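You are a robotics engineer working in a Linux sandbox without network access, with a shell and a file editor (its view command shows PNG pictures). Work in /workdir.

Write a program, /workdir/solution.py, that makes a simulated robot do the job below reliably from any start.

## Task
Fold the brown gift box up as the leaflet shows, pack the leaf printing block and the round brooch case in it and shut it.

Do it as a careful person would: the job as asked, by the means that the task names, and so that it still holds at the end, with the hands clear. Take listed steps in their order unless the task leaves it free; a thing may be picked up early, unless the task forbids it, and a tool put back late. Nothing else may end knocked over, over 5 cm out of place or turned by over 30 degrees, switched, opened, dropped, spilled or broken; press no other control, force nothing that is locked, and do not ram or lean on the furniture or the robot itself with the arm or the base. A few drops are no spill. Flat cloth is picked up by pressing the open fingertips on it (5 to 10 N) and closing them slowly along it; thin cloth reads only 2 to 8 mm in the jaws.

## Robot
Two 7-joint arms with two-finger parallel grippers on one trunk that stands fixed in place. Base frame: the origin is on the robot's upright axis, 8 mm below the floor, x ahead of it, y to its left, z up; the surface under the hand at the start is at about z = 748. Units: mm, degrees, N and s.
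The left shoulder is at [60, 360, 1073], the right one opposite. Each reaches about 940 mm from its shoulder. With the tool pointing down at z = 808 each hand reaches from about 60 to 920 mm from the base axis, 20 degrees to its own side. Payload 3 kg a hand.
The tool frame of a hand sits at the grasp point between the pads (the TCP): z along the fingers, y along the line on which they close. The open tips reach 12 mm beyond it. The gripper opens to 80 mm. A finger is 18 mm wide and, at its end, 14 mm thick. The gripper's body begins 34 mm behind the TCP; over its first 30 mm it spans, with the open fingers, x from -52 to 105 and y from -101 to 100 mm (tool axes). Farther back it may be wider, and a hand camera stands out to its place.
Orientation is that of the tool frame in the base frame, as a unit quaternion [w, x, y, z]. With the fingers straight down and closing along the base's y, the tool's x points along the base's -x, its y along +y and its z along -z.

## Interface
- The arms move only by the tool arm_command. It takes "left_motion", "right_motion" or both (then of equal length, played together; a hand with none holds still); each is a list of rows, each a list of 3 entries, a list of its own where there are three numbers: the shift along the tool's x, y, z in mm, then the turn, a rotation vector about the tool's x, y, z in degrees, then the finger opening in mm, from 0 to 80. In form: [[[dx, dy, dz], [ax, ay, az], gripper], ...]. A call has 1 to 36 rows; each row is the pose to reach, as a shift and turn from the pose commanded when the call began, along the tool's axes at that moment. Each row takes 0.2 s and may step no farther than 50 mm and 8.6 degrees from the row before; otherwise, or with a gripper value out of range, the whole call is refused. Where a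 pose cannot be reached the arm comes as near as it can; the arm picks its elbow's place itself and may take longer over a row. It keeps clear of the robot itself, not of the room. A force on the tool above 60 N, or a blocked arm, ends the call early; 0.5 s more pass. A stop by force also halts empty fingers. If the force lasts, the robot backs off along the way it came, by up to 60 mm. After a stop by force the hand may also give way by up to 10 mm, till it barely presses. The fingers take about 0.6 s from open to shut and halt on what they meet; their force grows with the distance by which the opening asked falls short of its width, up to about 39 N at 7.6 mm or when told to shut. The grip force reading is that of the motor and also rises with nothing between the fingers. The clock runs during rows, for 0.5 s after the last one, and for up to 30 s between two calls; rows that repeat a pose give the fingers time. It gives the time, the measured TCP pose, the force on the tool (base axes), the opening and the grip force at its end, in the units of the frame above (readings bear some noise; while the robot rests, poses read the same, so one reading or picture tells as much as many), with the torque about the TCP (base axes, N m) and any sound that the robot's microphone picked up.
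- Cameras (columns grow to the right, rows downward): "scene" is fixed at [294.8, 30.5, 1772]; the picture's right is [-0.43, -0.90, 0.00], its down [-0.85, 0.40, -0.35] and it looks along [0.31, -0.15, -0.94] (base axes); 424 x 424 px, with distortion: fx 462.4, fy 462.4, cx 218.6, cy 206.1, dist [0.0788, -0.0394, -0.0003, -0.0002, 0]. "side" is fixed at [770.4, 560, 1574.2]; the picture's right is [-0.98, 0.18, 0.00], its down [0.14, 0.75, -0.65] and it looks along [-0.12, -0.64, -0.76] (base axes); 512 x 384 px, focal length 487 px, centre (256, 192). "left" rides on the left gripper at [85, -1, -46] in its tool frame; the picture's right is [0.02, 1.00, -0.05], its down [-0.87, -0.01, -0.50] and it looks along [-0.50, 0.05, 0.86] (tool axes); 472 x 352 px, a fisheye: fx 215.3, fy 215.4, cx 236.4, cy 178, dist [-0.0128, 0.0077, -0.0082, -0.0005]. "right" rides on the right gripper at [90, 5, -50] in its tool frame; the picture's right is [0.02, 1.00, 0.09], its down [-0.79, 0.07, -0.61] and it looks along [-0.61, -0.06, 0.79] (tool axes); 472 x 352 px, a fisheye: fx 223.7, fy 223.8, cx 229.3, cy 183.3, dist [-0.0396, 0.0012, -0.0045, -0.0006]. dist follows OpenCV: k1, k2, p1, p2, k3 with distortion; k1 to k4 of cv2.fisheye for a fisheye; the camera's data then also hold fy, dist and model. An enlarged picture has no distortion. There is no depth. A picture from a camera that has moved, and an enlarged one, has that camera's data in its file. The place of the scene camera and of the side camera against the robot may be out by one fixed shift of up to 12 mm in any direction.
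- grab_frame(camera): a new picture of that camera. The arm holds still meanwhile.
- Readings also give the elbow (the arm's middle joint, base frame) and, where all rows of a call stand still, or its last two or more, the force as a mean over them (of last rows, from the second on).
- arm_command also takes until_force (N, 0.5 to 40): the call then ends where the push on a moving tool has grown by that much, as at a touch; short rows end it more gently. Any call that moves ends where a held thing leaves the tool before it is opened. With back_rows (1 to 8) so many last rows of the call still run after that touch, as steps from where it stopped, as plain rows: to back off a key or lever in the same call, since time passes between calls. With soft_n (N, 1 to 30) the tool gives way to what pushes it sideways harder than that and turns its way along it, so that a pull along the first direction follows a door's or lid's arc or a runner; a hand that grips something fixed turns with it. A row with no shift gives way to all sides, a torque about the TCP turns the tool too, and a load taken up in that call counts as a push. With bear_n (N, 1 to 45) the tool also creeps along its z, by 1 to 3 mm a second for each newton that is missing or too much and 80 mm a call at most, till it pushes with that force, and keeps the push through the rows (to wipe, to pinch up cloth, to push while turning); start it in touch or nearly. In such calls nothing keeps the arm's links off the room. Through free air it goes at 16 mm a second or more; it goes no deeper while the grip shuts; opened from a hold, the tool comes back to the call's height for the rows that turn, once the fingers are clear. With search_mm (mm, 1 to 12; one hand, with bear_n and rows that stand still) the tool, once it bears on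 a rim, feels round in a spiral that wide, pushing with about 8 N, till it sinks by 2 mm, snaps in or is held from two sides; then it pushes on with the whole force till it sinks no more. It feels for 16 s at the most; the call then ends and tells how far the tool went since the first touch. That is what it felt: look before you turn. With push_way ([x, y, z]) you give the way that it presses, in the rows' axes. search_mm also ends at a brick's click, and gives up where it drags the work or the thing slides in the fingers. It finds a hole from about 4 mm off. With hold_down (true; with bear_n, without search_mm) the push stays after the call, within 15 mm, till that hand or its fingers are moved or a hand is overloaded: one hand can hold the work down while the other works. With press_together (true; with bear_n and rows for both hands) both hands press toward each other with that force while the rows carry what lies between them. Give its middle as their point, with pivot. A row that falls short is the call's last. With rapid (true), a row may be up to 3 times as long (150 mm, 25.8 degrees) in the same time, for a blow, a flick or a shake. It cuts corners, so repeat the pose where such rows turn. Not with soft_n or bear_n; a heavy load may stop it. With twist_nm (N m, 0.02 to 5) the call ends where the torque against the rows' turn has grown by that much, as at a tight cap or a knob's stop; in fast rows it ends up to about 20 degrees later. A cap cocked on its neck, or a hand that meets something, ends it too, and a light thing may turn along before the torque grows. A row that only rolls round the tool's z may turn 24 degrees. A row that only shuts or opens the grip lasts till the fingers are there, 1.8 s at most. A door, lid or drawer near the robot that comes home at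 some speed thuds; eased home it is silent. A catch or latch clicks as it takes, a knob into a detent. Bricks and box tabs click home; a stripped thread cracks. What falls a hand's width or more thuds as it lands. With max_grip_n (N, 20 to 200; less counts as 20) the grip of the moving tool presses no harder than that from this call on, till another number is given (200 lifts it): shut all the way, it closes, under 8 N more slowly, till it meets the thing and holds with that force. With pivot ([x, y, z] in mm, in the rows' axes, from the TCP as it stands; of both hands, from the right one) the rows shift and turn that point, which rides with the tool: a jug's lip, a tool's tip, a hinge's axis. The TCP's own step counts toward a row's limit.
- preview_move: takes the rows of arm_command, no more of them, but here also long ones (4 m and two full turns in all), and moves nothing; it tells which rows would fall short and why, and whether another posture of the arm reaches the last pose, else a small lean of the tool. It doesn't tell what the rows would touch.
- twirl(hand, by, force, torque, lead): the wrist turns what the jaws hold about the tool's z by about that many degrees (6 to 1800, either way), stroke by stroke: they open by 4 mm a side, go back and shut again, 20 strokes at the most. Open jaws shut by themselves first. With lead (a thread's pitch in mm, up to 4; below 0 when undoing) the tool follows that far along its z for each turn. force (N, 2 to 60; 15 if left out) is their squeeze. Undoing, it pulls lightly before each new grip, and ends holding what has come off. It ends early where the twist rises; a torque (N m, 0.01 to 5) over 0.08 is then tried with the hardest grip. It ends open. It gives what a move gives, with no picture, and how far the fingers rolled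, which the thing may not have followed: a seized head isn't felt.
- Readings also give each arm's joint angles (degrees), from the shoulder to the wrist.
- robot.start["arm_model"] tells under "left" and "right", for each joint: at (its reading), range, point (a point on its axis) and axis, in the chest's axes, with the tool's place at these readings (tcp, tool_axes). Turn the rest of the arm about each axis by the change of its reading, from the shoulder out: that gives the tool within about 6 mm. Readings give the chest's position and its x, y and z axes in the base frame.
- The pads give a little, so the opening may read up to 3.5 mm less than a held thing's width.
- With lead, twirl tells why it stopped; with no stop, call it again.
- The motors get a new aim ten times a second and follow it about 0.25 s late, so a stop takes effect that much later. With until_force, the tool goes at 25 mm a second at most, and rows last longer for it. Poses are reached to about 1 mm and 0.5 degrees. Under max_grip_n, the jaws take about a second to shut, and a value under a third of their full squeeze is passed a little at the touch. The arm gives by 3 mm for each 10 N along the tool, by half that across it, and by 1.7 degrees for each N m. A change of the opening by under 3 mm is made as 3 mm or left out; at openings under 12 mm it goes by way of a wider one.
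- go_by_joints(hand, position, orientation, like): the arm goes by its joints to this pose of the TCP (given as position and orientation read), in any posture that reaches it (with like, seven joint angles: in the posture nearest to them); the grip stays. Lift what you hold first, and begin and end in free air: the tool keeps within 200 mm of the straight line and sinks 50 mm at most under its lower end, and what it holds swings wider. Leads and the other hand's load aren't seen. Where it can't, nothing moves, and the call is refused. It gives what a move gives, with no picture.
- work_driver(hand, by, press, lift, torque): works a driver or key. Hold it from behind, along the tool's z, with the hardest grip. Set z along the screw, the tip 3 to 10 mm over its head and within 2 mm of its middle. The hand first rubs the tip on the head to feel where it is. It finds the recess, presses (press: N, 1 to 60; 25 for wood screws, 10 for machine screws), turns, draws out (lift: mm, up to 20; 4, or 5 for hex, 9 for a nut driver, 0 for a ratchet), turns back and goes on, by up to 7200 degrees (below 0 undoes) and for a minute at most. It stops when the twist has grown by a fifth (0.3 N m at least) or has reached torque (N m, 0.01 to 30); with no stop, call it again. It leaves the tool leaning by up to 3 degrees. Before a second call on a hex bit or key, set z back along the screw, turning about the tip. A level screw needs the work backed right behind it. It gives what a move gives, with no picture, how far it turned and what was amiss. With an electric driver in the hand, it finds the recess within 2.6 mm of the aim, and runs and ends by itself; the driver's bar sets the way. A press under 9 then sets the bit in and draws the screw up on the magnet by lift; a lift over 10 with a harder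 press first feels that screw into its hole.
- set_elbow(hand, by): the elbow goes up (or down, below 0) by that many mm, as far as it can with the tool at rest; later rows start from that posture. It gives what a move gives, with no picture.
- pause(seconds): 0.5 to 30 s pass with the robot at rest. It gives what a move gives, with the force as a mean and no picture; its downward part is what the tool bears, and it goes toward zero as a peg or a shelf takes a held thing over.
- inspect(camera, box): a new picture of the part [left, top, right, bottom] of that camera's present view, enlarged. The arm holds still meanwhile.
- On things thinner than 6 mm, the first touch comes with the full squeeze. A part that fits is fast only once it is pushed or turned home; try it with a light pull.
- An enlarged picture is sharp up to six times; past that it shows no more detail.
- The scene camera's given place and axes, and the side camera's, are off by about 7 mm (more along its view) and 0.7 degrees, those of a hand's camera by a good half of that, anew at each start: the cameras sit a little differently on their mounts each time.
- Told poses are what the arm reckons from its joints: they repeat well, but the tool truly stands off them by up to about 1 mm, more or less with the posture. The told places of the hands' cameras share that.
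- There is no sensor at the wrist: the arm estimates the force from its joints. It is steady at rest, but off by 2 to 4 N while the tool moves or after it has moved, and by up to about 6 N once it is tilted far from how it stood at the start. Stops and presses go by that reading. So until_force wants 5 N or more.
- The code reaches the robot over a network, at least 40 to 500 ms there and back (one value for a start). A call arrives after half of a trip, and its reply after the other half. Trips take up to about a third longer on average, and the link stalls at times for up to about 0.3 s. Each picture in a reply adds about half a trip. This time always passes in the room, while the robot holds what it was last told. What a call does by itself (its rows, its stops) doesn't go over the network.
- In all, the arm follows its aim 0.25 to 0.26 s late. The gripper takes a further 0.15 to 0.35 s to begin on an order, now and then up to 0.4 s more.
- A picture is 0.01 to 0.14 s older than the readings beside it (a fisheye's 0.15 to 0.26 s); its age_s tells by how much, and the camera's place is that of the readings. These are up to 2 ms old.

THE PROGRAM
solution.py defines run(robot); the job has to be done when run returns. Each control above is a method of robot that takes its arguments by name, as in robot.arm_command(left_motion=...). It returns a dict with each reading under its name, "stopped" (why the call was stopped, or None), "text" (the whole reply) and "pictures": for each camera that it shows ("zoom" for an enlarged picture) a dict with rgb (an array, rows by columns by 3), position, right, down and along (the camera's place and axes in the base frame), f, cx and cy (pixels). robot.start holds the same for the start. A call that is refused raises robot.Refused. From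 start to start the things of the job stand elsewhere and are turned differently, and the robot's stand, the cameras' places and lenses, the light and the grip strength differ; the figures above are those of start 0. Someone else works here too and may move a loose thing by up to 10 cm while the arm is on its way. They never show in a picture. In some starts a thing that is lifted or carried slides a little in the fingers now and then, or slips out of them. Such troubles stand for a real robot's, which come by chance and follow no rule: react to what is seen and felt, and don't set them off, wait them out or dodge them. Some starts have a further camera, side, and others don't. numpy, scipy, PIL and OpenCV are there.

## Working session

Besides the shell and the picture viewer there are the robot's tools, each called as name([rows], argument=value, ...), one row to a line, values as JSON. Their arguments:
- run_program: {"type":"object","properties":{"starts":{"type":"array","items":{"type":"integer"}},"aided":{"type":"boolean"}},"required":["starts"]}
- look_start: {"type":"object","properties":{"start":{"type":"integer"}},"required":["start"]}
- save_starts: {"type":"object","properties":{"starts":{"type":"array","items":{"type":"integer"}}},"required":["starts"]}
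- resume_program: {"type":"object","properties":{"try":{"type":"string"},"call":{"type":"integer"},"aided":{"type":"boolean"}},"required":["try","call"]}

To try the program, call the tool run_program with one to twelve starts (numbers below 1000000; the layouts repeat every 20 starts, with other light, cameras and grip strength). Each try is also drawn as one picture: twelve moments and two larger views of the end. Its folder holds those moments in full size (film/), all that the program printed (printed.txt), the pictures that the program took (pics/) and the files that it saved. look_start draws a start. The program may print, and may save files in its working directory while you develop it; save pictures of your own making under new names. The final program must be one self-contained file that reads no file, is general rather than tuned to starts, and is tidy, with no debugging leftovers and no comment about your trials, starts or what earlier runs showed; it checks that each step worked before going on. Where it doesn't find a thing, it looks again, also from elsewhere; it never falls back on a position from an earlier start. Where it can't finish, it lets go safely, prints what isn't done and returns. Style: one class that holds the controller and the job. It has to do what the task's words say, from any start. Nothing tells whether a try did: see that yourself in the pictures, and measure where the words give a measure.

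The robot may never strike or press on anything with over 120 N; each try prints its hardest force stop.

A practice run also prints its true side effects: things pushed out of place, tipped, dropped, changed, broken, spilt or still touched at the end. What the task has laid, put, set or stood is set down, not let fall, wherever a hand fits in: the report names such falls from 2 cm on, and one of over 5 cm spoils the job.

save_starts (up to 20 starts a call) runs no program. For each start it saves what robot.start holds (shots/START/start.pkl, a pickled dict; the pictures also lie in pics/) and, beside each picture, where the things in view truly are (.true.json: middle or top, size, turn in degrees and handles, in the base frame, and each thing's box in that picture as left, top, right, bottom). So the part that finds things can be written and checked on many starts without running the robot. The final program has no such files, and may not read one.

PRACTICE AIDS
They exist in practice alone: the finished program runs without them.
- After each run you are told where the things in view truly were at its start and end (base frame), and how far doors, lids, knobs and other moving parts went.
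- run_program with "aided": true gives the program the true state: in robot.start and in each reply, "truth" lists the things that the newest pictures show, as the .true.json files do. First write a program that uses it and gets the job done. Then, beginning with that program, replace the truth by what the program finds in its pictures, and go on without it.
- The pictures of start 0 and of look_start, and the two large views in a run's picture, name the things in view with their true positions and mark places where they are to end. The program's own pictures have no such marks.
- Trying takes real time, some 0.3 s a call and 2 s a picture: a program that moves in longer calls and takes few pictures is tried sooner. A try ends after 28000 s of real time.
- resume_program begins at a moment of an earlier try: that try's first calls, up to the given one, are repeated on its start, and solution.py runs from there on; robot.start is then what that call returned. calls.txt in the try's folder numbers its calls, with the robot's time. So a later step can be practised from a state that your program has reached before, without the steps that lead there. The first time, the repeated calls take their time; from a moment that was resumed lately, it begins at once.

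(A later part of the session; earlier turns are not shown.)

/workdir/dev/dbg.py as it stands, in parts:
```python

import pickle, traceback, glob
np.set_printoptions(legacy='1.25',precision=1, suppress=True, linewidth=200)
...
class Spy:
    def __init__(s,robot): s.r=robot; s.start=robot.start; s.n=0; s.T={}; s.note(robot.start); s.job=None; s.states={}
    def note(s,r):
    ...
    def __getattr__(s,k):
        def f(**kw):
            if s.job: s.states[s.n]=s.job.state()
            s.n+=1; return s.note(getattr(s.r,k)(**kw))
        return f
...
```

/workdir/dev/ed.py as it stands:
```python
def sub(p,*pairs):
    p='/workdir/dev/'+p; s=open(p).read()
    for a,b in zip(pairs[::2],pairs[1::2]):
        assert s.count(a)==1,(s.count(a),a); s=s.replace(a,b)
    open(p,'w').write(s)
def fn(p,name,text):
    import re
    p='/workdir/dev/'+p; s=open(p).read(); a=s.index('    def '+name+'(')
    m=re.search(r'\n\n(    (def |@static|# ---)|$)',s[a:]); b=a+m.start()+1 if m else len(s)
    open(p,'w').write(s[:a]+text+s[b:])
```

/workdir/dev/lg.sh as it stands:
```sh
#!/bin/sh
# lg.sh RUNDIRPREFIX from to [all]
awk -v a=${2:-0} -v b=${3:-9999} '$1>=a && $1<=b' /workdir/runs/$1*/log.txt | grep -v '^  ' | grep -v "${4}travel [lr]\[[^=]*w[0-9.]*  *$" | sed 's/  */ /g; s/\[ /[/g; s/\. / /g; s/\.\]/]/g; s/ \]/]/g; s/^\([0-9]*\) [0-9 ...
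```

run_program(starts=[26,33,38,24,31,27], aided=true)

```text
start 26: the program ran to its end; ended at 1282 s after 523 calls; force stops 0; side effects: none; picture: runs/049_start26/film.png
truly, at the start (base frame, mm): brown gift box middle [711.0, -271.0, 732.0], turned 140.0 degrees; leaf printing block middle [716.0, 124.0, 750.0], turned 177.0 degrees; brown gift box inside top [710.0, -272.0, 733.0], turned 140.0 degrees; round brooch case middle [665.0, 235.0, 751.0], turned -112.0 degrees; goods board middle [694.0, 171.0, 736.0], turned -145.0 degrees; brown gift box right back ear middle [565.0, -287.0, 732.0], turned to 0.0 degrees (shut 90.0, open 0.0); brown gift box right lid wing middle [506.0, -373.0, 732.0], turned to 0.0 degrees (shut 90.0, open 0.0); brown gift box back wall middle [642.0, -352.0, 732.0], turned to -0.0 degrees (shut 90.0, open 0.0); brown gift box lid middle [577.0, -429.0, 732.0], turned to 0.0 degrees (shut 90.0, open 0.0); brown gift box left lid wing middle [645.0, -490.0, 732.0], turned to 0.0 degrees (shut 90.0, open 0.0); brown gift box right side middle [633.0, -206.0, 732.0], turned to -0.0 degrees (shut 90.0, open 0.0); brown gift box lid flap middle [515.0, -503.0, 732.0], turned to 0.0 degrees (shut 90.0, open 0.0); brown gift box left back ear middle [720.0, -417.0, 732.0], turned to 0.0 degrees (shut 90.0, open 0.0); brown gift box left side middle [788.0, -336.0, 732.0], turned to -0.0 degrees (shut 90.0, open 0.0); brown gift box right front ear middle [703.0, -124.0, 732.0], turned to -0.0 degrees (shut 90.0, open 0.0); brown gift box front wall middle [779.0, -190.0, 732.0], turned to -0.0 degrees (shut 90.0, open 0.0)
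truly, at the end (base frame, mm): brown gift box middle [562.0, -45.0, 732.0], turned -164.0 degrees; leaf printing block middle [561.0, -28.0, 741.0], turned -164.0 degrees; brown gift box inside top [562.0, -47.0, 733.0], turned -164.0 degrees; round brooch case middle [558.0, -83.0, 742.0], turned -125.0 degrees; brown gift box lid flap middle [578.0, -102.0, 935.0], turned to -5.6 degrees (shut 90.0, open 0.0); brown gift box lid middle [586.0, -129.0, 843.0], turned to 56.2 degrees (shut 90.0, open 0.0); brown gift box right lid wing middle [512.0, -130.0, 840.0], turned to 93.3 degrees (shut 90.0, open 0.0); brown gift box left lid wing middle [649.0, -92.0, 840.0], turned to 92.6 degrees (shut 90.0, open 0.0); brown gift box wall top middle [540.0, 31.0, 781.0], turned to 88.3 degrees (shut 90.0, open 0.0); brown gift box inner wall middle [541.0, 27.0, 757.0], turned to 90.8 degrees (shut 90.0, open 0.0); brown gift box front wall middle [539.0, 34.0, 756.0], turned to 89.4 degrees (shut 90.0, open 0.0); brown gift box right front ear middle [495.0, 18.0, 756.0], turned to 89.6 degrees (shut 90.0, open 0.0); brown gift box left front ear middle [586.0, 43.0, 756.0], turned to 89.6 degrees (shut 90.0, open 0.0); brown gift box right side middle [488.0, -66.0, 756.0], turned to 89.4 degrees (shut 90.0, open 0.0); brown gift box left side middle [636.0, -24.0, 756.0], turned to 89.3 degrees (shut 90.0, open 0.0); brown gift box back wall middle [588.0, -138.0, 751.0], turned to 52.0 degrees (shut 90.0, open 0.0)
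truly, parts that move: brown gift box right back ear turns from 90 (shut) to 0 (open) degrees: 0 at the start, -21.8 to 151.3 on the way, 88.2 at the end; brown gift box right lid wing turns from 90 (shut) to 0 (open) degrees: 0 at the start, 0 to 158 on the way, 93.3 at the end; brown gift box back wall turns from 90 (shut) to 0 (open) degrees: -0 at the start, -0.5 to 90.5 on the way, 52 at the end; brown gift box lid turns from 90 (shut) to 0 (open) degrees: 0 at the start, -0.9 to 91.2 on the way, 56.2 at the end; brown gift box left lid wing turns from 90 (shut) to 0 (open) degrees: 0 at the start, 0 to 157.6 on the way, 92.6 at the end; brown gift box right side turns from 90 (shut) to 0 (open) degrees: -0 at the start, -0 to 145.5 on the way, 89.4 at the end; brown gift box lid flap turns from 90 (shut) to 0 (open) degrees: 0 at the start, -44.3 to 103.5 on the way, -5.6 at the end; brown gift box left back ear turns from 90 (shut) to 0 (open) degrees: 0 at the start, -6.4 to 150.8 on the way, 88.4 at the end
EXC 523 RuntimeError('the lid does not stay shut')

start 33: the program did not end by itself; ended at 49846 s after 52503 calls; force stops 0; side effects: none; picture: runs/049_start33/film.png
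truly, at the start (base frame, mm): brown gift box middle [371.0, -324.0, 733.0], turned -179.0 degrees; leaf printing block middle [357.0, 49.0, 752.0], turned 138.0 degrees; brown gift box inside top [371.0, -326.0, 734.0], turned -179.0 degrees; round brooch case middle [401.0, 109.0, 752.0], turned 23.0 degrees; goods board middle [370.0, 67.0, 737.0], turned 163.0 degrees; brown gift box left back ear middle [474.0, -428.0, 733.0], turned to 0.0 degrees (shut 90.0, open 0.0); brown gift box back wall middle [374.0, -430.0, 733.0], turned to -0.0 degrees (shut 90.0, open 0.0); brown gift box left lid wing middle [467.0, -533.0, 733.0], turned to 0.0 degrees (shut 90.0, open 0.0); brown gift box lid middle [376.0, -531.0, 733.0], turned to 0.0 degrees (shut 90.0, open 0.0); brown gift box left side middle [472.0, -322.0, 733.0], turned to -0.0 degrees (shut 90.0, open 0.0); brown gift box right back ear middle [273.0, -432.0, 733.0], turned to 0.0 degrees (shut 90.0, open 0.0); brown gift box right lid wing middle [285.0, -536.0, 733.0], turned to 0.0 degrees (shut 90.0, open 0.0); brown gift box lid flap middle [378.0, -628.0, 733.0], turned to 0.0 degrees (shut 90.0, open 0.0); brown gift box inner wall middle [368.0, -162.0, 733.0], turned to 0.0 degrees (shut 90.0, open 0.0); brown gift box right side middle [270.0, -326.0, 733.0], turned to -0.0 degrees (shut 90.0, open 0.0); brown gift box left front ear middle [470.0, -215.0, 733.0], turned to -0.0 degrees (shut 90.0, open 0.0)
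truly, at the end (base frame, mm): brown gift box middle [355.0, -369.0, 733.0], turned -168.0 degrees; leaf printing block middle [357.0, 49.0, 752.0], turned 138.0 degrees; brown gift box inside top [355.0, -371.0, 734.0], turned -168.0 degrees; round brooch case middle [401.0, 109.0, 752.0], turned 23.0 degrees; brown gift box right side middle [256.0, -391.0, 733.0], turned to 0.0 degrees (shut 90.0, open 0.0); brown gift box front wall middle [332.0, -265.0, 733.0], turned to 0.1 degrees (shut 90.0, open 0.0); brown gift box right front ear middle [233.0, -286.0, 733.0], turned to 0.0 degrees (shut 90.0, open 0.0); brown gift box wall top middle [326.0, -238.0, 733.0], turned to -0.1 degrees (shut 90.0, open 0.0); brown gift box inner wall middle [320.0, -211.0, 733.0], turned to -0.0 degrees (shut 90.0, open 0.0); brown gift box left side middle [454.0, -347.0, 733.0], turned to 0.0 degrees (shut 90.0, open 0.0); brown gift box back wall middle [378.0, -473.0, 733.0], turned to -0.0 degrees (shut 90.0, open 0.0); brown gift box left front ear middle [431.0, -243.0, 733.0], turned to 0.0 degrees (shut 90.0, open 0.0); brown gift box right back ear middle [279.0, -494.0, 733.0], turned to 0.0 degrees (shut 90.0, open 0.0); brown gift box left back ear middle [476.0, -451.0, 733.0], turned to 0.0 degrees (shut 90.0, open 0.0); brown gift box lid flap middle [420.0, -666.0, 733.0], turned to -0.0 degrees (shut 90.0, open 0.0); brown gift box lid middle [399.0, -572.0, 733.0], turned to 0.0 degrees (shut 90.0, open 0.0)
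truly, parts that move: brown gift box left back ear turns from 90 (shut) to 0 (open) degrees: 0 at the start, 0 to 0 on the way, 0 at the end; brown gift box back wall turns from 90 (shut) to 0 (open) degrees: -0 at the start, -0 to -0 on the way, -0 at the end; brown gift box left lid wing turns from 90 (shut) to 0 (open) degrees: 0 at the start, 0 to 0 on the way, 0 at the end; brown gift box lid turns from 90 (shut) to 0 (open) degrees: 0 at the start, 0 to 0 on the way, 0 at the end; brown gift box left side turns from 90 (shut) to 0 (open) degrees: -0 at the start, -0 to -0 on the way, 0 at the end; brown gift box right back ear turns from 90 (shut) to 0 (open) degrees: 0 at the start, 0 to 0 on the way, 0 at the end; brown gift box right lid wing turns from 90 (shut) to 0 (open) degrees: 0 at the start, 0 to 0 on the way, 0 at the end; brown gift box lid flap turns from 90 (shut) to 0 (open) degrees: 0 at the start, 0 to 0 on the way, -0 at the end

start 38: the program ran to its end; ended at 455 s after 161 calls; force stops 1, the hardest at 64 N; side effects: gift box front is still touched; gift box inner is still touched; gift box back is still touched; picture: runs/049_start38/film.png
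truly, at the start (base frame, mm): brown gift box middle [593.0, -155.0, 733.0], turned -178.0 degrees; leaf printing block middle [713.0, 195.0, 751.0], turned 73.0 degrees; brown gift box inside top [593.0, -157.0, 734.0], turned -178.0 degrees; round brooch case middle [773.0, 166.0, 752.0], turned -158.0 degrees; brown gift box right back ear middle [495.0, -264.0, 733.0], turned to 0.0 degrees (shut 90.0, open 0.0); brown gift box right side middle [491.0, -158.0, 733.0], turned to -0.0 degrees (shut 90.0, open 0.0); brown gift box back wall middle [596.0, -262.0, 733.0], turned to -0.0 degrees (shut 90.0, open 0.0); brown gift box right lid wing middle [508.0, -368.0, 733.0], turned to 0.0 degrees (shut 90.0, open 0.0); brown gift box lid middle [599.0, -363.0, 733.0], turned to 0.0 degrees (shut 90.0, open 0.0); brown gift box right front ear middle [489.0, -51.0, 733.0], turned to -0.0 degrees (shut 90.0, open 0.0); brown gift box left back ear middle [697.0, -258.0, 733.0], turned to 0.0 degrees (shut 90.0, open 0.0); brown gift box front wall middle [590.0, -49.0, 733.0], turned to -0.0 degrees (shut 90.0, open 0.0); brown gift box left side middle [694.0, -153.0, 733.0], turned to -0.0 degrees (shut 90.0, open 0.0); brown gift box left lid wing middle [689.0, -363.0, 733.0], turned to 0.0 degrees (shut 90.0, open 0.0); brown gift box lid flap middle [601.0, -459.0, 733.0], turned to 0.0 degrees (shut 90.0, open 0.0); brown gift box wall top middle [589.0, -21.0, 733.0], turned to -0.0 degrees (shut 90.0, open 0.0)
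truly, at the end (base frame, mm): brown gift box middle [602.0, -164.0, 733.0], turned -178.0 degrees; leaf printing block middle [713.0, 195.0, 751.0], turned 73.0 degrees; brown gift box inside top [603.0, -166.0, 734.0], turned -178.0 degrees; round brooch case middle [773.0, 166.0, 752.0], turned -158.0 degrees; brown gift box wall top middle [599.0, -85.0, 778.0], turned to 163.3 degrees (shut 90.0, open 0.0); brown gift box back wall middle [607.0, -270.0, 733.0], turned to 0.0 degrees (shut 90.0, open 0.0); brown gift box front wall middle [599.0, -84.0, 757.0], turned to 92.1 degrees (shut 90.0, open 0.0); brown gift box inner wall middle [600.0, -101.0, 756.0], turned to -22.1 degrees (shut 90.0, open 0.0); brown gift box left back ear middle [668.0, -242.0, 767.0], turned to 85.3 degrees (shut 90.0, open 0.0); brown gift box right back ear middle [545.0, -247.0, 766.0], turned to 84.4 degrees (shut 90.0, open 0.0); brown gift box left front ear middle [682.0, -111.0, 758.0], turned to 167.1 degrees (shut 90.0, open 0.0); brown gift box right front ear middle [520.0, -118.0, 758.0], turned to 167.8 degrees (shut 90.0, open 0.0); brown gift box lid middle [611.0, -371.0, 733.0], turned to -0.0 degrees (shut 90.0, open 0.0); brown gift box left side middle [690.0, -161.0, 755.0], turned to 64.0 degrees (shut 90.0, open 0.0); brown gift box right side middle [516.0, -168.0, 755.0], turned to 67.0 degrees (shut 90.0, open 0.0); brown gift box left lid wing middle [701.0, -371.0, 733.0], turned to 0.2 degrees (shut 90.0, open 0.0)
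truly, parts that move: brown gift box right back ear turns from 90 (shut) to 0 (open) degrees: 0 at the start, -17.8 to 150.1 on the way, 84.4 at the end; brown gift box right side turns from 90 (shut) to 0 (open) degrees: -0 at the start, -0 to 144 on the way, 67 at the end; brown gift box back wall turns from 90 (shut) to 0 (open) degrees: -0 at the start, -2.2 to 2.1 on the way, 0 at the end; brown gift box right lid wing turns from 90 (shut) to 0 (open) degrees: 0 at the start, 0 to 0.1 on the way, 0.1 at the end; brown gift box lid turns from 90 (shut) to 0 (open) degrees: 0 at the start, 0 to 1.9 on the way, -0 at the end; brown gift box right front ear turns from 90 (shut) to 0 (open) degrees: -0 at the start, -17.4 to 171.7 on the way, 167.8 at the end; brown gift box left back ear turns from 90 (shut) to 0 (open) degrees: 0 at the start, -5.2 to 151.5 on the way, 85.3 at the end; brown gift box front wall turns from 90 (shut) to 0 (open) degrees: -0 at the start, -1.3 to 115 on the way, 92.1 at the end
EXC 161 RuntimeError('stopped in row 12 (left hand): the force on the tool passed its limit at 64 N (the readings are from after the stop); the commanded pose is now the measured one')

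start 24: the program ran to its end; ended at 1369 s after 537 calls; force stops 0; side effects: none; picture: runs/049_start24/film.png
truly, at the start (base frame, mm): brown gift box middle [436.0, -230.0, 736.0], turned -172.0 degrees; leaf printing block middle [464.0, 168.0, 755.0], turned -127.0 degrees; brown gift box inside top [436.0, -232.0, 737.0], turned -172.0 degrees; round brooch case middle [418.0, 233.0, 755.0], turned 129.0 degrees; gift box leaflet middle [773.0, -202.0, 867.0], turned -98.0 degrees; brown gift box left side middle [536.0, -216.0, 736.0], turned to -0.0 degrees (shut 90.0, open 0.0); brown gift box left back ear middle [551.0, -320.0, 736.0], turned to 0.0 degrees (shut 90.0, open 0.0); goods board middle [431.0, 209.0, 741.0], turned -151.0 degrees; brown gift box left front ear middle [520.0, -109.0, 736.0], turned to -0.0 degrees (shut 90.0, open 0.0); brown gift box back wall middle [451.0, -336.0, 736.0], turned to -0.0 degrees (shut 90.0, open 0.0); brown gift box left lid wing middle [556.0, -425.0, 736.0], turned to 0.0 degrees (shut 90.0, open 0.0); brown gift box front wall middle [420.0, -125.0, 736.0], turned to -0.0 degrees (shut 90.0, open 0.0); brown gift box wall top middle [416.0, -98.0, 736.0], turned to -0.0 degrees (shut 90.0, open 0.0); brown gift box lid middle [466.0, -435.0, 736.0], turned to 0.0 degrees (shut 90.0, open 0.0); brown gift box right side middle [336.0, -245.0, 736.0], turned to -0.0 degrees (shut 90.0, open 0.0); brown gift box inner wall middle [412.0, -70.0, 736.0], turned to 0.0 degrees (shut 90.0, open 0.0)
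truly, at the end (base frame, mm): brown gift box middle [455.0, -68.0, 736.0], turned 176.0 degrees; leaf printing block middle [462.0, -51.0, 746.0], turned -4.0 degrees; brown gift box inside top [455.0, -69.0, 737.0], turned 176.0 degrees; round brooch case middle [440.0, -111.0, 746.0], turned 117.0 degrees; brown gift box lid flap middle [451.0, -127.0, 940.0], turned to -5.7 degrees (shut 90.0, open 0.0); brown gift box lid middle [450.0, -155.0, 848.0], turned to 56.0 degrees (shut 90.0, open 0.0); brown gift box right lid wing middle [380.0, -131.0, 845.0], turned to 92.7 degrees (shut 90.0, open 0.0); brown gift box left lid wing middle [521.0, -141.0, 845.0], turned to 94.0 degrees (shut 90.0, open 0.0); brown gift box wall top middle [461.0, 11.0, 785.0], turned to 90.7 degrees (shut 90.0, open 0.0); brown gift box inner wall middle [461.0, 7.0, 761.0], turned to 88.5 degrees (shut 90.0, open 0.0); brown gift box front wall middle [461.0, 14.0, 761.0], turned to 89.4 degrees (shut 90.0, open 0.0); brown gift box right front ear middle [413.0, 14.0, 761.0], turned to 89.6 degrees (shut 90.0, open 0.0); brown gift box left front ear middle [508.0, 7.0, 761.0], turned to 89.6 degrees (shut 90.0, open 0.0); brown gift box right side middle [379.0, -62.0, 761.0], turned to 89.6 degrees (shut 90.0, open 0.0); brown gift box left side middle [532.0, -73.0, 761.0], turned to 89.5 degrees (shut 90.0, open 0.0); brown gift box right back ear middle [401.0, -143.0, 761.0], turned to 87.6 degrees (shut 90.0, open 0.0)
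truly, parts that move: brown gift box left side turns from 90 (shut) to 0 (open) degrees: -0 at the start, -0 to 143.9 on the way, 89.5 at the end; brown gift box left back ear turns from 90 (shut) to 0 (open) degrees: 0 at the start, -17.4 to 151.3 on the way, 88.3 at the end; brown gift box left front ear turns from 90 (shut) to 0 (open) degrees: -0 at the start, -17 to 147.1 on the way, 89.6 at the end; brown gift box back wall turns from 90 (shut) to 0 (open) degrees: -0 at the start, -2.3 to 90.5 on the way, 82.3 at the end; brown gift box left lid wing turns from 90 (shut) to 0 (open) degrees: 0 at the start, 0 to 158.9 on the way, 94 at the end; brown gift box front wall turns from 90 (shut) to 0 (open) degrees: -0 at the start, -0.8 to 90.8 on the way, 89.4 at the end; brown gift box wall top turns from 90 (shut) to 0 (open) degrees: -0 at the start, -0.3 to 94.1 on the way, 90.7 at the end; brown gift box lid turns from 90 (shut) to 0 (open) degrees: 0 at the start, -0.8 to 90.8 on the way, 56 at the end
EXC 537 RuntimeError('the lid does not stay shut')

start 31: the program ran to its end; ended at 516 s after 217 calls; force stops 0; side effects: gift box front is still touched; gift box inner is still touched; gift box back is still touched; picture: runs/049_start31/film.png
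truly, at the start (base frame, mm): brown gift box middle [377.0, -214.0, 747.0], turned -176.0 degrees; leaf printing block middle [413.0, 115.0, 766.0], turned 89.0 degrees; brown gift box inside top [377.0, -216.0, 748.0], turned -176.0 degrees; round brooch case middle [336.0, 96.0, 765.0], turned 123.0 degrees; brown gift box left back ear middle [485.0, -313.0, 747.0], turned to 0.0 degrees (shut 90.0, open 0.0); brown gift box left lid wing middle [482.0, -418.0, 747.0], turned to 0.0 degrees (shut 90.0, open 0.0); brown gift box back wall middle [384.0, -320.0, 747.0], turned to -0.0 degrees (shut 90.0, open 0.0); brown gift box lid middle [391.0, -421.0, 747.0], turned to 0.0 degrees (shut 90.0, open 0.0); brown gift box left side middle [478.0, -207.0, 747.0], turned to -0.0 degrees (shut 90.0, open 0.0); brown gift box lid flap middle [398.0, -517.0, 747.0], turned to 0.0 degrees (shut 90.0, open 0.0); brown gift box right lid wing middle [301.0, -430.0, 747.0], turned to 0.0 degrees (shut 90.0, open 0.0); gift box leaflet middle [820.0, -159.0, 878.0], turned -110.0 degrees; brown gift box right back ear middle [283.0, -326.0, 747.0], turned to 0.0 degrees (shut 90.0, open 0.0); goods board middle [388.0, 121.0, 751.0], turned -88.0 degrees; brown gift box right side middle [276.0, -221.0, 747.0], turned to -0.0 degrees (shut 90.0, open 0.0); brown gift box left front ear middle [470.0, -100.0, 747.0], turned to -0.0 degrees (shut 90.0, open 0.0)
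truly, at the end (base frame, mm): brown gift box middle [445.0, -282.0, 747.0], turned -178.0 degrees; leaf printing block middle [413.0, 115.0, 766.0], turned 89.0 degrees; brown gift box inside top [445.0, -284.0, 748.0], turned -178.0 degrees; round brooch case middle [336.0, 96.0, 765.0], turned 123.0 degrees; brown gift box inner wall middle [442.0, -216.0, 770.0], turned to 10.0 degrees (shut 90.0, open 0.0); brown gift box front wall middle [442.0, -199.0, 771.0], turned to 86.5 degrees (shut 90.0, open 0.0); brown gift box back wall middle [449.0, -388.0, 747.0], turned to -0.0 degrees (shut 90.0, open 0.0); brown gift box wall top middle [442.0, -200.0, 793.0], turned to 140.0 degrees (shut 90.0, open 0.0); brown gift box right back ear middle [388.0, -365.0, 780.0], turned to 85.0 degrees (shut 90.0, open 0.0); brown gift box left back ear middle [510.0, -360.0, 781.0], turned to 84.9 degrees (shut 90.0, open 0.0); brown gift box left front ear middle [523.0, -229.0, 772.0], turned to 165.3 degrees (shut 90.0, open 0.0); brown gift box right front ear middle [364.0, -236.0, 772.0], turned to 166.4 degrees (shut 90.0, open 0.0); brown gift box lid middle [453.0, -489.0, 747.0], turned to 0.2 degrees (shut 90.0, open 0.0); brown gift box right side middle [360.0, -286.0, 770.0], turned to 68.5 degrees (shut 90.0, open 0.0); brown gift box left side middle [532.0, -279.0, 769.0], turned to 64.7 degrees (shut 90.0, open 0.0); brown gift box left lid wing middle [544.0, -489.0, 747.0], turned to 0.1 degrees (shut 90.0, open 0.0)
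truly, parts that move: brown gift box left back ear turns from 90 (shut) to 0 (open) degrees: 0 at the start, -6.1 to 149.9 on the way, 84.9 at the end; brown gift box left lid wing turns from 90 (shut) to 0 (open) degrees: 0 at the start, 0 to 0.1 on the way, 0.1 at the end; brown gift box back wall turns from 90 (shut) to 0 (open) degrees: -0 at the start, -0.3 to 7.9 on the way, -0 at the end; brown gift box lid turns from 90 (shut) to 0 (open) degrees: 0 at the start, 0 to 0.3 on the way, 0.2 at the end; brown gift box left side turns from 90 (shut) to 0 (open) degrees: -0 at the start, -0 to 138.7 on the way, 64.7 at the end; brown gift box lid flap turns from 90 (shut) to 0 (open) degrees: 0 at the start, 0 to 0 on the way, 0 at the end; brown gift box right lid wing turns from 90 (shut) to 0 (open) degrees: 0 at the start, 0 to 0.1 on the way, 0.1 at the end; brown gift box right back ear turns from 90 (shut) to 0 (open) degrees: 0 at the start, -22.6 to 149.6 on the way, 85 at the end
EXC 217 RuntimeError('the tabs do not click')

start 27: the program ran to its end; ended at 617 s after 241 calls; force stops 1, the hardest at 60 N; side effects: gift box roll is still touched; gift box flap is still touched; picture: runs/049_start27/film.png
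truly, at the start (base frame, mm): brown gift box middle [420.0, -101.0, 745.0], turned -144.0 degrees; leaf printing block middle [483.0, 124.0, 765.0], turned -161.0 degrees; brown gift box inside top [421.0, -103.0, 747.0], turned -144.0 degrees; round brooch case middle [558.0, 225.0, 764.0], turned 123.0 degrees; goods board middle [528.0, 159.0, 750.0], turned 139.0 degrees; brown gift box left back ear middle [564.0, -128.0, 745.0], turned to 0.0 degrees (shut 90.0, open 0.0); brown gift box left lid wing middle [617.0, -219.0, 745.0], turned to 0.0 degrees (shut 90.0, open 0.0); brown gift box back wall middle [482.0, -188.0, 745.0], turned to -0.0 degrees (shut 90.0, open 0.0); brown gift box lid middle [541.0, -270.0, 745.0], turned to 0.0 degrees (shut 90.0, open 0.0); brown gift box left side middle [502.0, -42.0, 745.0], turned to -0.0 degrees (shut 90.0, open 0.0); brown gift box left front ear middle [440.0, 45.0, 745.0], turned to -0.0 degrees (shut 90.0, open 0.0); brown gift box right back ear middle [400.0, -246.0, 745.0], turned to 0.0 degrees (shut 90.0, open 0.0); brown gift box right lid wing middle [469.0, -325.0, 745.0], turned to 0.0 degrees (shut 90.0, open 0.0); gift box leaflet middle [850.0, -107.0, 876.0], turned -78.0 degrees; brown gift box lid flap middle [597.0, -348.0, 745.0], turned to 0.0 degrees (shut 90.0, open 0.0); brown gift box inner wall middle [326.0, 30.0, 745.0], turned to 0.0 degrees (shut 90.0, open 0.0)
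truly, at the end (base frame, mm): brown gift box middle [457.0, -131.0, 745.0], turned -179.0 degrees; leaf printing block middle [483.0, 124.0, 765.0], turned -161.0 degrees; brown gift box inside top [457.0, -133.0, 747.0], turned -179.0 degrees; round brooch case middle [558.0, 225.0, 764.0], turned 123.0 degrees; brown gift box lid flap middle [461.0, -424.0, 763.0], turned to 61.4 degrees (shut 90.0, open 0.0); brown gift box wall top middle [456.0, -52.0, 794.0], turned to 86.5 degrees (shut 90.0, open 0.0); brown gift box front wall middle [456.0, -49.0, 770.0], turned to 89.6 degrees (shut 90.0, open 0.0); brown gift box inner wall middle [456.0, -56.0, 770.0], turned to 92.6 degrees (shut 90.0, open 0.0); brown gift box left front ear middle [503.0, -52.0, 770.0], turned to 89.6 degrees (shut 90.0, open 0.0); brown gift box right front ear middle [408.0, -53.0, 770.0], turned to 89.6 degrees (shut 90.0, open 0.0); brown gift box lid middle [460.0, -338.0, 746.0], turned to -0.7 degrees (shut 90.0, open 0.0); brown gift box left side middle [534.0, -130.0, 770.0], turned to 89.1 degrees (shut 90.0, open 0.0); brown gift box right side middle [380.0, -132.0, 770.0], turned to 89.2 degrees (shut 90.0, open 0.0); brown gift box left lid wing middle [551.0, -340.0, 746.0], turned to 0.2 degrees (shut 90.0, open 0.0); brown gift box right lid wing middle [369.0, -343.0, 746.0], turned to 0.4 degrees (shut 90.0, open 0.0); brown gift box left back ear middle [507.0, -209.0, 770.0], turned to 88.9 degrees (shut 90.0, open 0.0)
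truly, parts that move: brown gift box left back ear turns from 90 (shut) to 0 (open) degrees: 0 at the start, -6.7 to 150.7 on the way, 88.9 at the end; brown gift box left lid wing turns from 90 (shut) to 0 (open) degrees: 0 at the start, 0 to 0.2 on the way, 0.2 at the end; brown gift box back wall turns from 90 (shut) to 0 (open) degrees: -0 at the start, -1.5 to 82.5 on the way, 82.5 at the end; brown gift box lid turns from 90 (shut) to 0 (open) degrees: 0 at the start, -0.7 to 9.3 on the way, -0.7 at the end; brown gift box left side turns from 90 (shut) to 0 (open) degrees: -0 at the start, -0 to 139.1 on the way, 89.1 at the end; brown gift box left front ear turns from 90 (shut) to 0 (open) degrees: -0 at the start, -6.5 to 149.4 on the way, 89.6 at the end; brown gift box right back ear turns from 90 (shut) to 0 (open) degrees: 0 at the start, -23.5 to 150.8 on the way, 85.3 at the end; brown gift box right lid wing turns from 90 (shut) to 0 (open) degrees: 0 at the start, 0 to 0.4 on the way, 0.4 at the end
EXC 241 RuntimeError('stopped in row 25 (right hand): the force on the tool passed its limit at 60 N (the readings are from after the stop); the commanded pose is now the measured one')
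```

```bash
cd /workdir && ls runs/049_start33 && head -c 20000 runs/049_start33/log.txt | sed -n 30,60p | cut -c1-260
```

```text
calls.txt
film
film.png
log.txt
pics
printed.txt
solution.py
44 105s calibrate_cameras/travel l[-22.7  45.3 211.1] F[-0.  0. -2.] w79.9  
47 111s calibrate_cameras/travel l[ 24.1  59.7 131.3] F[-0.  1. -1.] w79.9 sw18  
50 116s calibrate_cameras/travel l[-27.1  34.5 156. ] F[ 1.  0. -1.] w79.9 sw64 left hand out of reach, approached as far as the arm can: row 8 (row 8: the arm would meet the other arm; short by 10.0 mm and 8.0 degrees) 
51 117s calibrate_cameras/travel l[-27.1  34.6 156.2] F[ 1.  0. -1.] w79.9 sw64 left hand out of reach, approached as far as the arm can: row 1 (row 1: the arm would meet the other arm; short by 10.0 mm and 8.0 degrees) 
52 118s calibrate_cameras/travel l[-27.1  34.6 156.1] F[ 1.  0. -1.] w79.9 sw64 left hand out of reach, approached as far as the arm can: row 1 (row 1: the arm would meet the other arm; short by 10.0 mm and 8.0 degrees) 
53 119s calibrate_cameras/travel l[-27.1  34.6 156.1] F[ 1.  0. -1.] w79.9 sw64 left hand out of reach, approached as far as the arm can: row 1 (row 1: the arm would meet the other arm; short by 10.0 mm and 8.0 degrees) 
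54 120s calibrate_cameras/travel l[-27.1  34.6 156.1] F[ 1.  0. -1.] w79.9 sw64 left hand out of reach, approached as far as the arm can: row 1 (row 1: the arm would meet the other arm; short by 10.0 mm and 8.0 degrees) 
55 121s calibrate_cameras/travel l[-27.1  34.6 156.1] F[ 1.  0. -1.] w79.9 sw64 left hand out of reach, approached as far as the arm can: row 1 (row 1: the arm would meet the other arm; short by 10.0 mm and 8.0 degrees) 
56 122s calibrate_cameras/travel l[-27.1  34.6 156.1] F[ 1.  0. -0.] w79.9 sw64 left hand out of reach, approached as far as the arm can: row 1 (row 1: the arm would meet the other arm; short by 10.0 mm and 8.0 degrees) 
57 122s calibrate_cameras/travel l[-27.1  34.6 156.1] F[ 1.  0. -1.] w79.9 sw64 left hand out of reach, approached as far as the arm can: row 1 (row 1: the arm would meet the other arm; short by 10.0 mm and 8.0 degrees) 
58 124s calibrate_cameras/travel l[-27.1  34.6 156.1] F[ 1.  0. -1.] w79.9 sw64 left hand out of reach, approached as far as the arm can: row 1 (row 1: the arm would meet the other arm; short by 10.0 mm and 8.0 degrees) 
59 124s calibrate_cameras/travel l[-27.1  34.6 156.1] F[ 1.  0. -0.] w79.9 sw64 left hand out of reach, approached as far as the arm can: row 1 (row 1: the arm would meet the other arm; short by 10.0 mm and 8.0 degrees) 
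60 125s calibrate_cameras/travel l[-27.1  34.6 156.1] F[ 1.  0. -0.] w79.9 sw64 left hand out of reach, approached as far as the arm can: row 1 (row 1: the arm would meet the other arm; short by 10.0 mm and 8.0 degrees) 
61 126s calibrate_cameras/travel l[-27.1  34.6 156.1] F[ 1.  0. -1.] w79.9 sw64 left hand out of reach, approached as far as the arm can: row 1 (row 1: the arm would meet the other arm; short by 10.0 mm and 8.0 degrees) 
62 127s calibrate_cameras/travel l[-27.1  34.6 156.1] F[ 1.  0. -1.] w79.9 sw64 left hand out of reach, approached as far as the arm can: row 1 (row 1: the arm would meet the other arm; short by 10.0 mm and 8.0 degrees) 
63 128s calibrate_cameras/travel l[-27.1  34.6 156.1] F[ 1.  0. -0.] w79.9 sw64 left hand out of reach, approached as far as the arm can: row 1 (row 1: the arm would meet the other arm; short by 10.0 mm and 8.0 degrees) 
64 129s calibrate_cameras/travel l[-27.1  34.6 156.1] F[ 1.  0. -0.] w79.9 sw64 left hand out of reach, approached as far as the arm can: row 1 (row 1: the arm would meet the other arm; short by 10.0 mm and 8.0 degrees) 
65 130s calibrate_cameras/travel l[-27.1  34.6 156.1] F[ 1.  0. -0.] w79.9 sw64 left hand out of reach, approached as far as the arm can: row 1 (row 1: the arm would meet the other arm; short by 10.0 mm and 8.0 degrees) 
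66 131s calibrate_cameras/travel l[-27.1  34.6 156.1] F[ 1.  0. -1.] w79.9 sw64 left hand out of reach, approached as far as the arm can: row 1 (row 1: the arm would meet the other arm; short by 10.0 mm and 8.0 degrees) 
67 132s calibrate_cameras/travel l[-27.1  34.6 156.1] F[ 1.  0. -0.] w79.9 sw64 left hand out of reach, approached as far as the arm can: row 1 (row 1: the arm would meet the other arm; short by 10.0 mm and 8.0 degrees) 
68 133s calibrate_cameras/travel l[-27.1  34.6 156.1] F[ 1.  0. -0.] w79.9 sw64 left hand out of reach, approached as far as the arm can: row 1 (row 1: the arm would meet the other arm; short by 10.0 mm and 8.0 degrees) 
69 134s calibrate_cameras/travel l[-27.1  34.6 156.1] F[ 1.  0. -0.] w79.9 sw64 left hand out of reach, approached as far as the arm can: row 1 (row 1: the arm would meet the other arm; short by 10.0 mm and 8.0 degrees) 
70 135s calibrate_cameras/travel l[-27.1  34.6 156.1] F[ 1.  0. -0.] w79.9 sw64 left hand out of reach, approached as far as the arm can: row 1 (row 1: the arm would meet the other arm; short by 10.0 mm and 8.0 degrees) 
71 136s calibrate_cameras/travel l[-27.1  34.6 156.1] F[ 1.  0. -0.] w79.9 sw64 left hand out of reach, approached as far as the arm can: row 1 (row 1: the arm would meet the other arm; short by 10.0 mm and 8.0 degrees) 
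72 136s calibrate_cameras/travel l[-27.1  34.6 156.1] F[ 1.  0. -0.] w79.9 sw64 left hand out of reach, approached as far as the arm can: row 1 (row 1: the arm would meet the other arm; short by 10.0 mm and 8.0 degrees) 
73 138s calibrate_cameras/travel l[-27.1  34.6 156.1] F[ 1.  0. -0.] w79.9 sw64 left hand out of reach, approached as far as the arm can: row 1 (row 1: the arm would meet the other arm; short by 10.0 mm and 8.0 degrees) 
74 138s calibrate_cameras/travel l[-27.1  34.6 156.1] F[ 1.  0. -0.] w79.9 sw64 left hand out of reach, approached as far as the arm can: row 1 (row 1: the arm would meet the other arm; short by 10.0 mm and 8.0 degrees) 
75 139s calibrate_cameras/travel l[-27.1  34.6 156.1] F[ 1.  0. -0.] w79.9 sw64 left hand out of reach, approached as far as the arm can: row 1 (row 1: the arm would meet the other arm; short by 10.0 mm and 8.0 degrees) 
76 140s calibrate_cameras/travel l[-27.1  34.6 156.1] F[ 1.  0. -0.] w79.9 sw64 left hand out of reach, approached as far as the arm can: row 1 (row 1: the arm would meet the other arm; short by 10.0 mm and 8.0 degrees) 
77 141s calibrate_cameras/travel l[-27.1  34.6 156.1] F[ 1.  0. -0.] w79.9 sw64 left hand out of reach, approached as far as the arm can: row 1 (row 1: the arm would meet the other arm; short by 10.0 mm and 8.0 degrees) 
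78 142s calibrate_cameras/travel l[-27.1  34.6 156.1] F[ 1.  0. -0.] w79.9 sw64 left hand out of reach, approached as far as the arm can: row 1 (row 1: the arm would meet the other arm; short by 10.0 mm and 8.0 degrees) 
```

```bash
cd /workdir && rm -f runs/049_start33/calls.txt && head -70 runs/049_start33/log.txt > /tmp/l && mv /tmp/l runs/049_start33/log.txt
cat > /tmp/e.py <<'E'
exec(open('/workdir/dev/ed.py').read())
sub('dbg.py',"            s.n+=1; return","            if s.n>1100 or time.time()-s.t0>3600: raise TimeoutError('WATCHDOG')\n            s.n+=1; return",
 "import pickle,","import time, pickle,","s.job=None;","s.job=None; s.t0=time.time();")
E
python3 /tmp/e.py; C=170 dev/lg.sh 049_start38 100 161
```

```text
102 FIT [598 -159 2] 0.90 82 85 97 102 err[0.5 -0.2 0 0.2]
102 STEP fold_ears("left") 
107 hold r[-0.4 -159.5 5.1] F[-9 0 24] w80.1 sw38 
108 hold r[-0.4 -159.4 4.9] F[-12 0 35] w80.1 sw38 
115 FIT [597 -159 2] 0.90 82 85 err[-0.1 -0.3 0 0]
117 turn_ear l[80.1 118.3 31.3] F[2 -4 1] w2.1 Ls=90 Lfe=1 bw=-2 lid=2 err[-3.1 -0.5 -1 0.7]
118 turn_ear l[59 42.7 32.6] F[-7 12 8] w2.4 sw-24 Ls=89 Lfe=150 bw=0 lid=0 err[-2.3 0.5 0 -0.1]
119 wait l[59.4 42.6 32.8] F[-6 12 7] w2.4 sw-24 
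120 turn_ear l[38 81.4 31.9] F[5 -1 1] w2.1 Ls=90 Lfe=85
121 grip l[36.2 81.5 30.9] F[0 1 -0] w30 Ls=83
123 turn_ear l[-77.5 119.1 31.2] F[4 -1 -0] w2.1 Rs=88 Rfe=0 bw=-1
124 turn_ear l[-55.7 41.3 31.4] F[7 1 0] w2.4 sw20 Rfe=151
125 wait l[-55.8 41.3 31.6] F[6 1 0] w2.4 sw20 
126 turn_ear l[-34 81.1 31.2] F[7 -2 -1] w2.1 Rs=90 Rfe=86
127 grip l[-34.4 80.7 31.1] F[0 0 0] w30 Rs=86
130 FIT [599 -160 3] 0.98 82 85 86 95 err[-0.1 -0.8 0 0.2]
130 STEP fold_front() 
135 hold r[1.1 -106.1 5.2] F[-5 0 22] w80.1 sw37 
136 hold r[1.1 -106.2 5.1] F[-8 -1 35] w80.1 sw37 
139 FIT [598 -159 3] 1.00 err[-0.1 -0.8 0 0.1]
141 lift_edge l[0.4 198 -0] F[1 10 1] w0 
141 LAG 3 
142 lift_edge l[1.2 173.1 42.4] F[0 8 6] w0 wt=25 iw=36
143 lift_edge l[0.4 199.3 44.3] F[1 2 1] w0 wt=9 iw=14
146 FIT [599 -159 3] 0.99 23 err[-0.2 -0.6 0 0.2]
148 pinch_end l[1 127.1 52.8] F[1 3 -2] w60.3 fw=6 wt=23 iw=32
149 pinch_end l[0.9 148.9 31.1] F[3 2 -3] w3.3 fw=8 wt=22 iw=30
150 grip l[0.6 148.4 31] F[3 -1 -2] w2.7 iw=33
151 fold_front l[0.4 83.2 87.1] F[1 4 1] w2.7 Lfe=89 Rfe=89 fw=86 wt=3 iw=0 bw=2 tilt2
152 wait l[0.4 82.7 86.7] F[3 4 1] w2.7 iw=-1
153 fold_front l[0.2 117.1 76.9] F[-2 1 0] w2.7 fw=54 wt=11 iw=12
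154 grip l[0.5 117.7 77.5] F[-1 1 -0] w33.6 fw=49 iw=10 bw=0 tilt0
155 fold_front l[-0.2 182.2 53.1] F[0 2 -1] w33.6 
156 fold_front l[2.6 67.7 47.2] F[1 7 7] w33.3 Ls=62 Rs=62 Lfe=154 Rfe=154 fw=111 wt=51 iw=18 err[-1.4 0.4 0 0.3]
157 fold_front l[2.6 61.1 33] F[0 -3 26] w28.2 Ls=55 Rs=55 Lfe=172 Rfe=172 fw=115 wt=108 iw=5
158 fold_front l[2.9 62.7 34.1] F[2 -11 27] w19.2 Ls=62 Rs=62 fw=109 wt=120 iw=2
159 fold_front l[3 68.7 34.9] F[-1 -5 31] w13.8 Ls=63 Rs=66 Lfe=170 fw=101 wt=145 iw=-15
160 fold_front l[2.7 72.1 35.1] F[-5 3 33] w10.2 Lfe=169 Rfe=169 fw=98 wt=164 iw=-30
160 STEP lock_front() 
161 lock_front l[4.5 71.3 35.6] F[2 3 5] w9.6 WEAK5 row 12 (left hand): the force on the tool passed its limit at 64 N (the readings are from after the stop); the command
161 Traceback (most recent call last):
```

```bash
cd /workdir && for s in 26 24 31 27; do echo == $s; grep -n STEP runs/049_start$s/log.txt | sed 's/^[0-9]*://' | cut -c1-60 | tr '\n' ';' | sed 's/STEP //g'; echo; grep -c leant runs/049_start$s/log.txt; grep -o 'GAP[-0-9]*\|LOW[-0-9]*\|LIM[0-9:-]*\|WEAK[-0-9]*' runs/049_start$s/log.txt | sort | uniq -c | tr -s ' ' | tr '\n' ' '; echo; done
```

```text
== 26
0 0s survey() err[-710.7  271.    10.    40.1];10 12s feel_table() ;13 20s push_blank() ;45 100s calibrate_cameras() ;65 144s fold_sides() ;118 281s fold_ears("right") ;133 331s fold_ears("left") ;163 405s fold_front() ;194 491s lock_front() ;233 572s carry_tray() ;245 594s raise_back() ;292 695s fold_wings() ;330 797s fold_flap() ;341 831s stand_lid() ;357 890s pack_goods() ;441 1047s shut_lid() ;    j.log('STEP',s); eval('j.'+s);
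0
 1 WEAK22  5 WEAK24  2 WEAK25  1 WEAK4  1 WEAK5  1 WEAK6 
== 24
0 0s survey() err[-435.6  230.5    6.    -8.4];10 12s feel_table() ;13 22s push_blank() ;16 27s calibrate_cameras() ;37 77s fold_sides() ;112 280s fold_ears("right") ;128 332s fold_ears("left") ;157 408s fold_front() ;188 495s lock_front() ;198 515s carry_tray() ;212 543s raise_back() ;259 653s fold_wings() ;357 888s fold_flap() ;367 922s stand_lid() ;383 982s pack_goods() ;458 1130s shut_lid() ;    j.log('STEP',s); eval('j.'+s);
1
 3 GAP-2  1 GAP-3  5 GAP-4  1 GAP0  2 GAP1  1 GAP15  1 GAP6  2 GAP8  1 LIM4:168  1 WEAK2  2 WEAK21  4 WEAK22  2 WEAK23  3 WEAK24  1 WEAK25 
== 31
0 0s survey() err[-377.1  214.1   -5.    -3.8];10 11s feel_table() ;13 20s push_blank() ;43 81s calibrate_cameras() ;63 124s fold_sides() ;116 254s fold_ears("right") ;132 303s fold_ears("left") ;162 374s fold_front() ;191 454s lock_front() ;    j.log('STEP',s); eval('j.'+s);
0
 2 LIM4:166  1 LIM4:167  1 LIM4:168  5 LIM4:169 
== 27
0 0s survey() err[-420.1  101.5   -4.   -35.7];10 12s feel_table() ;13 22s push_blank() ;39 90s calibrate_cameras() ;60 140s fold_sides() ;107 264s fold_ears("right") ;122 315s fold_ears("left") ;152 396s fold_front() ;184 489s lock_front() ;194 508s carry_tray() ;206 536s raise_back() ;    j.log('STEP',s); eval('j.'+s);
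0
 4 LIM4:167  1 LIM4:169  1 LIM4:170  2 WEAK1  1 WEAK3  1 WEAK4  1 WEAK5 
```

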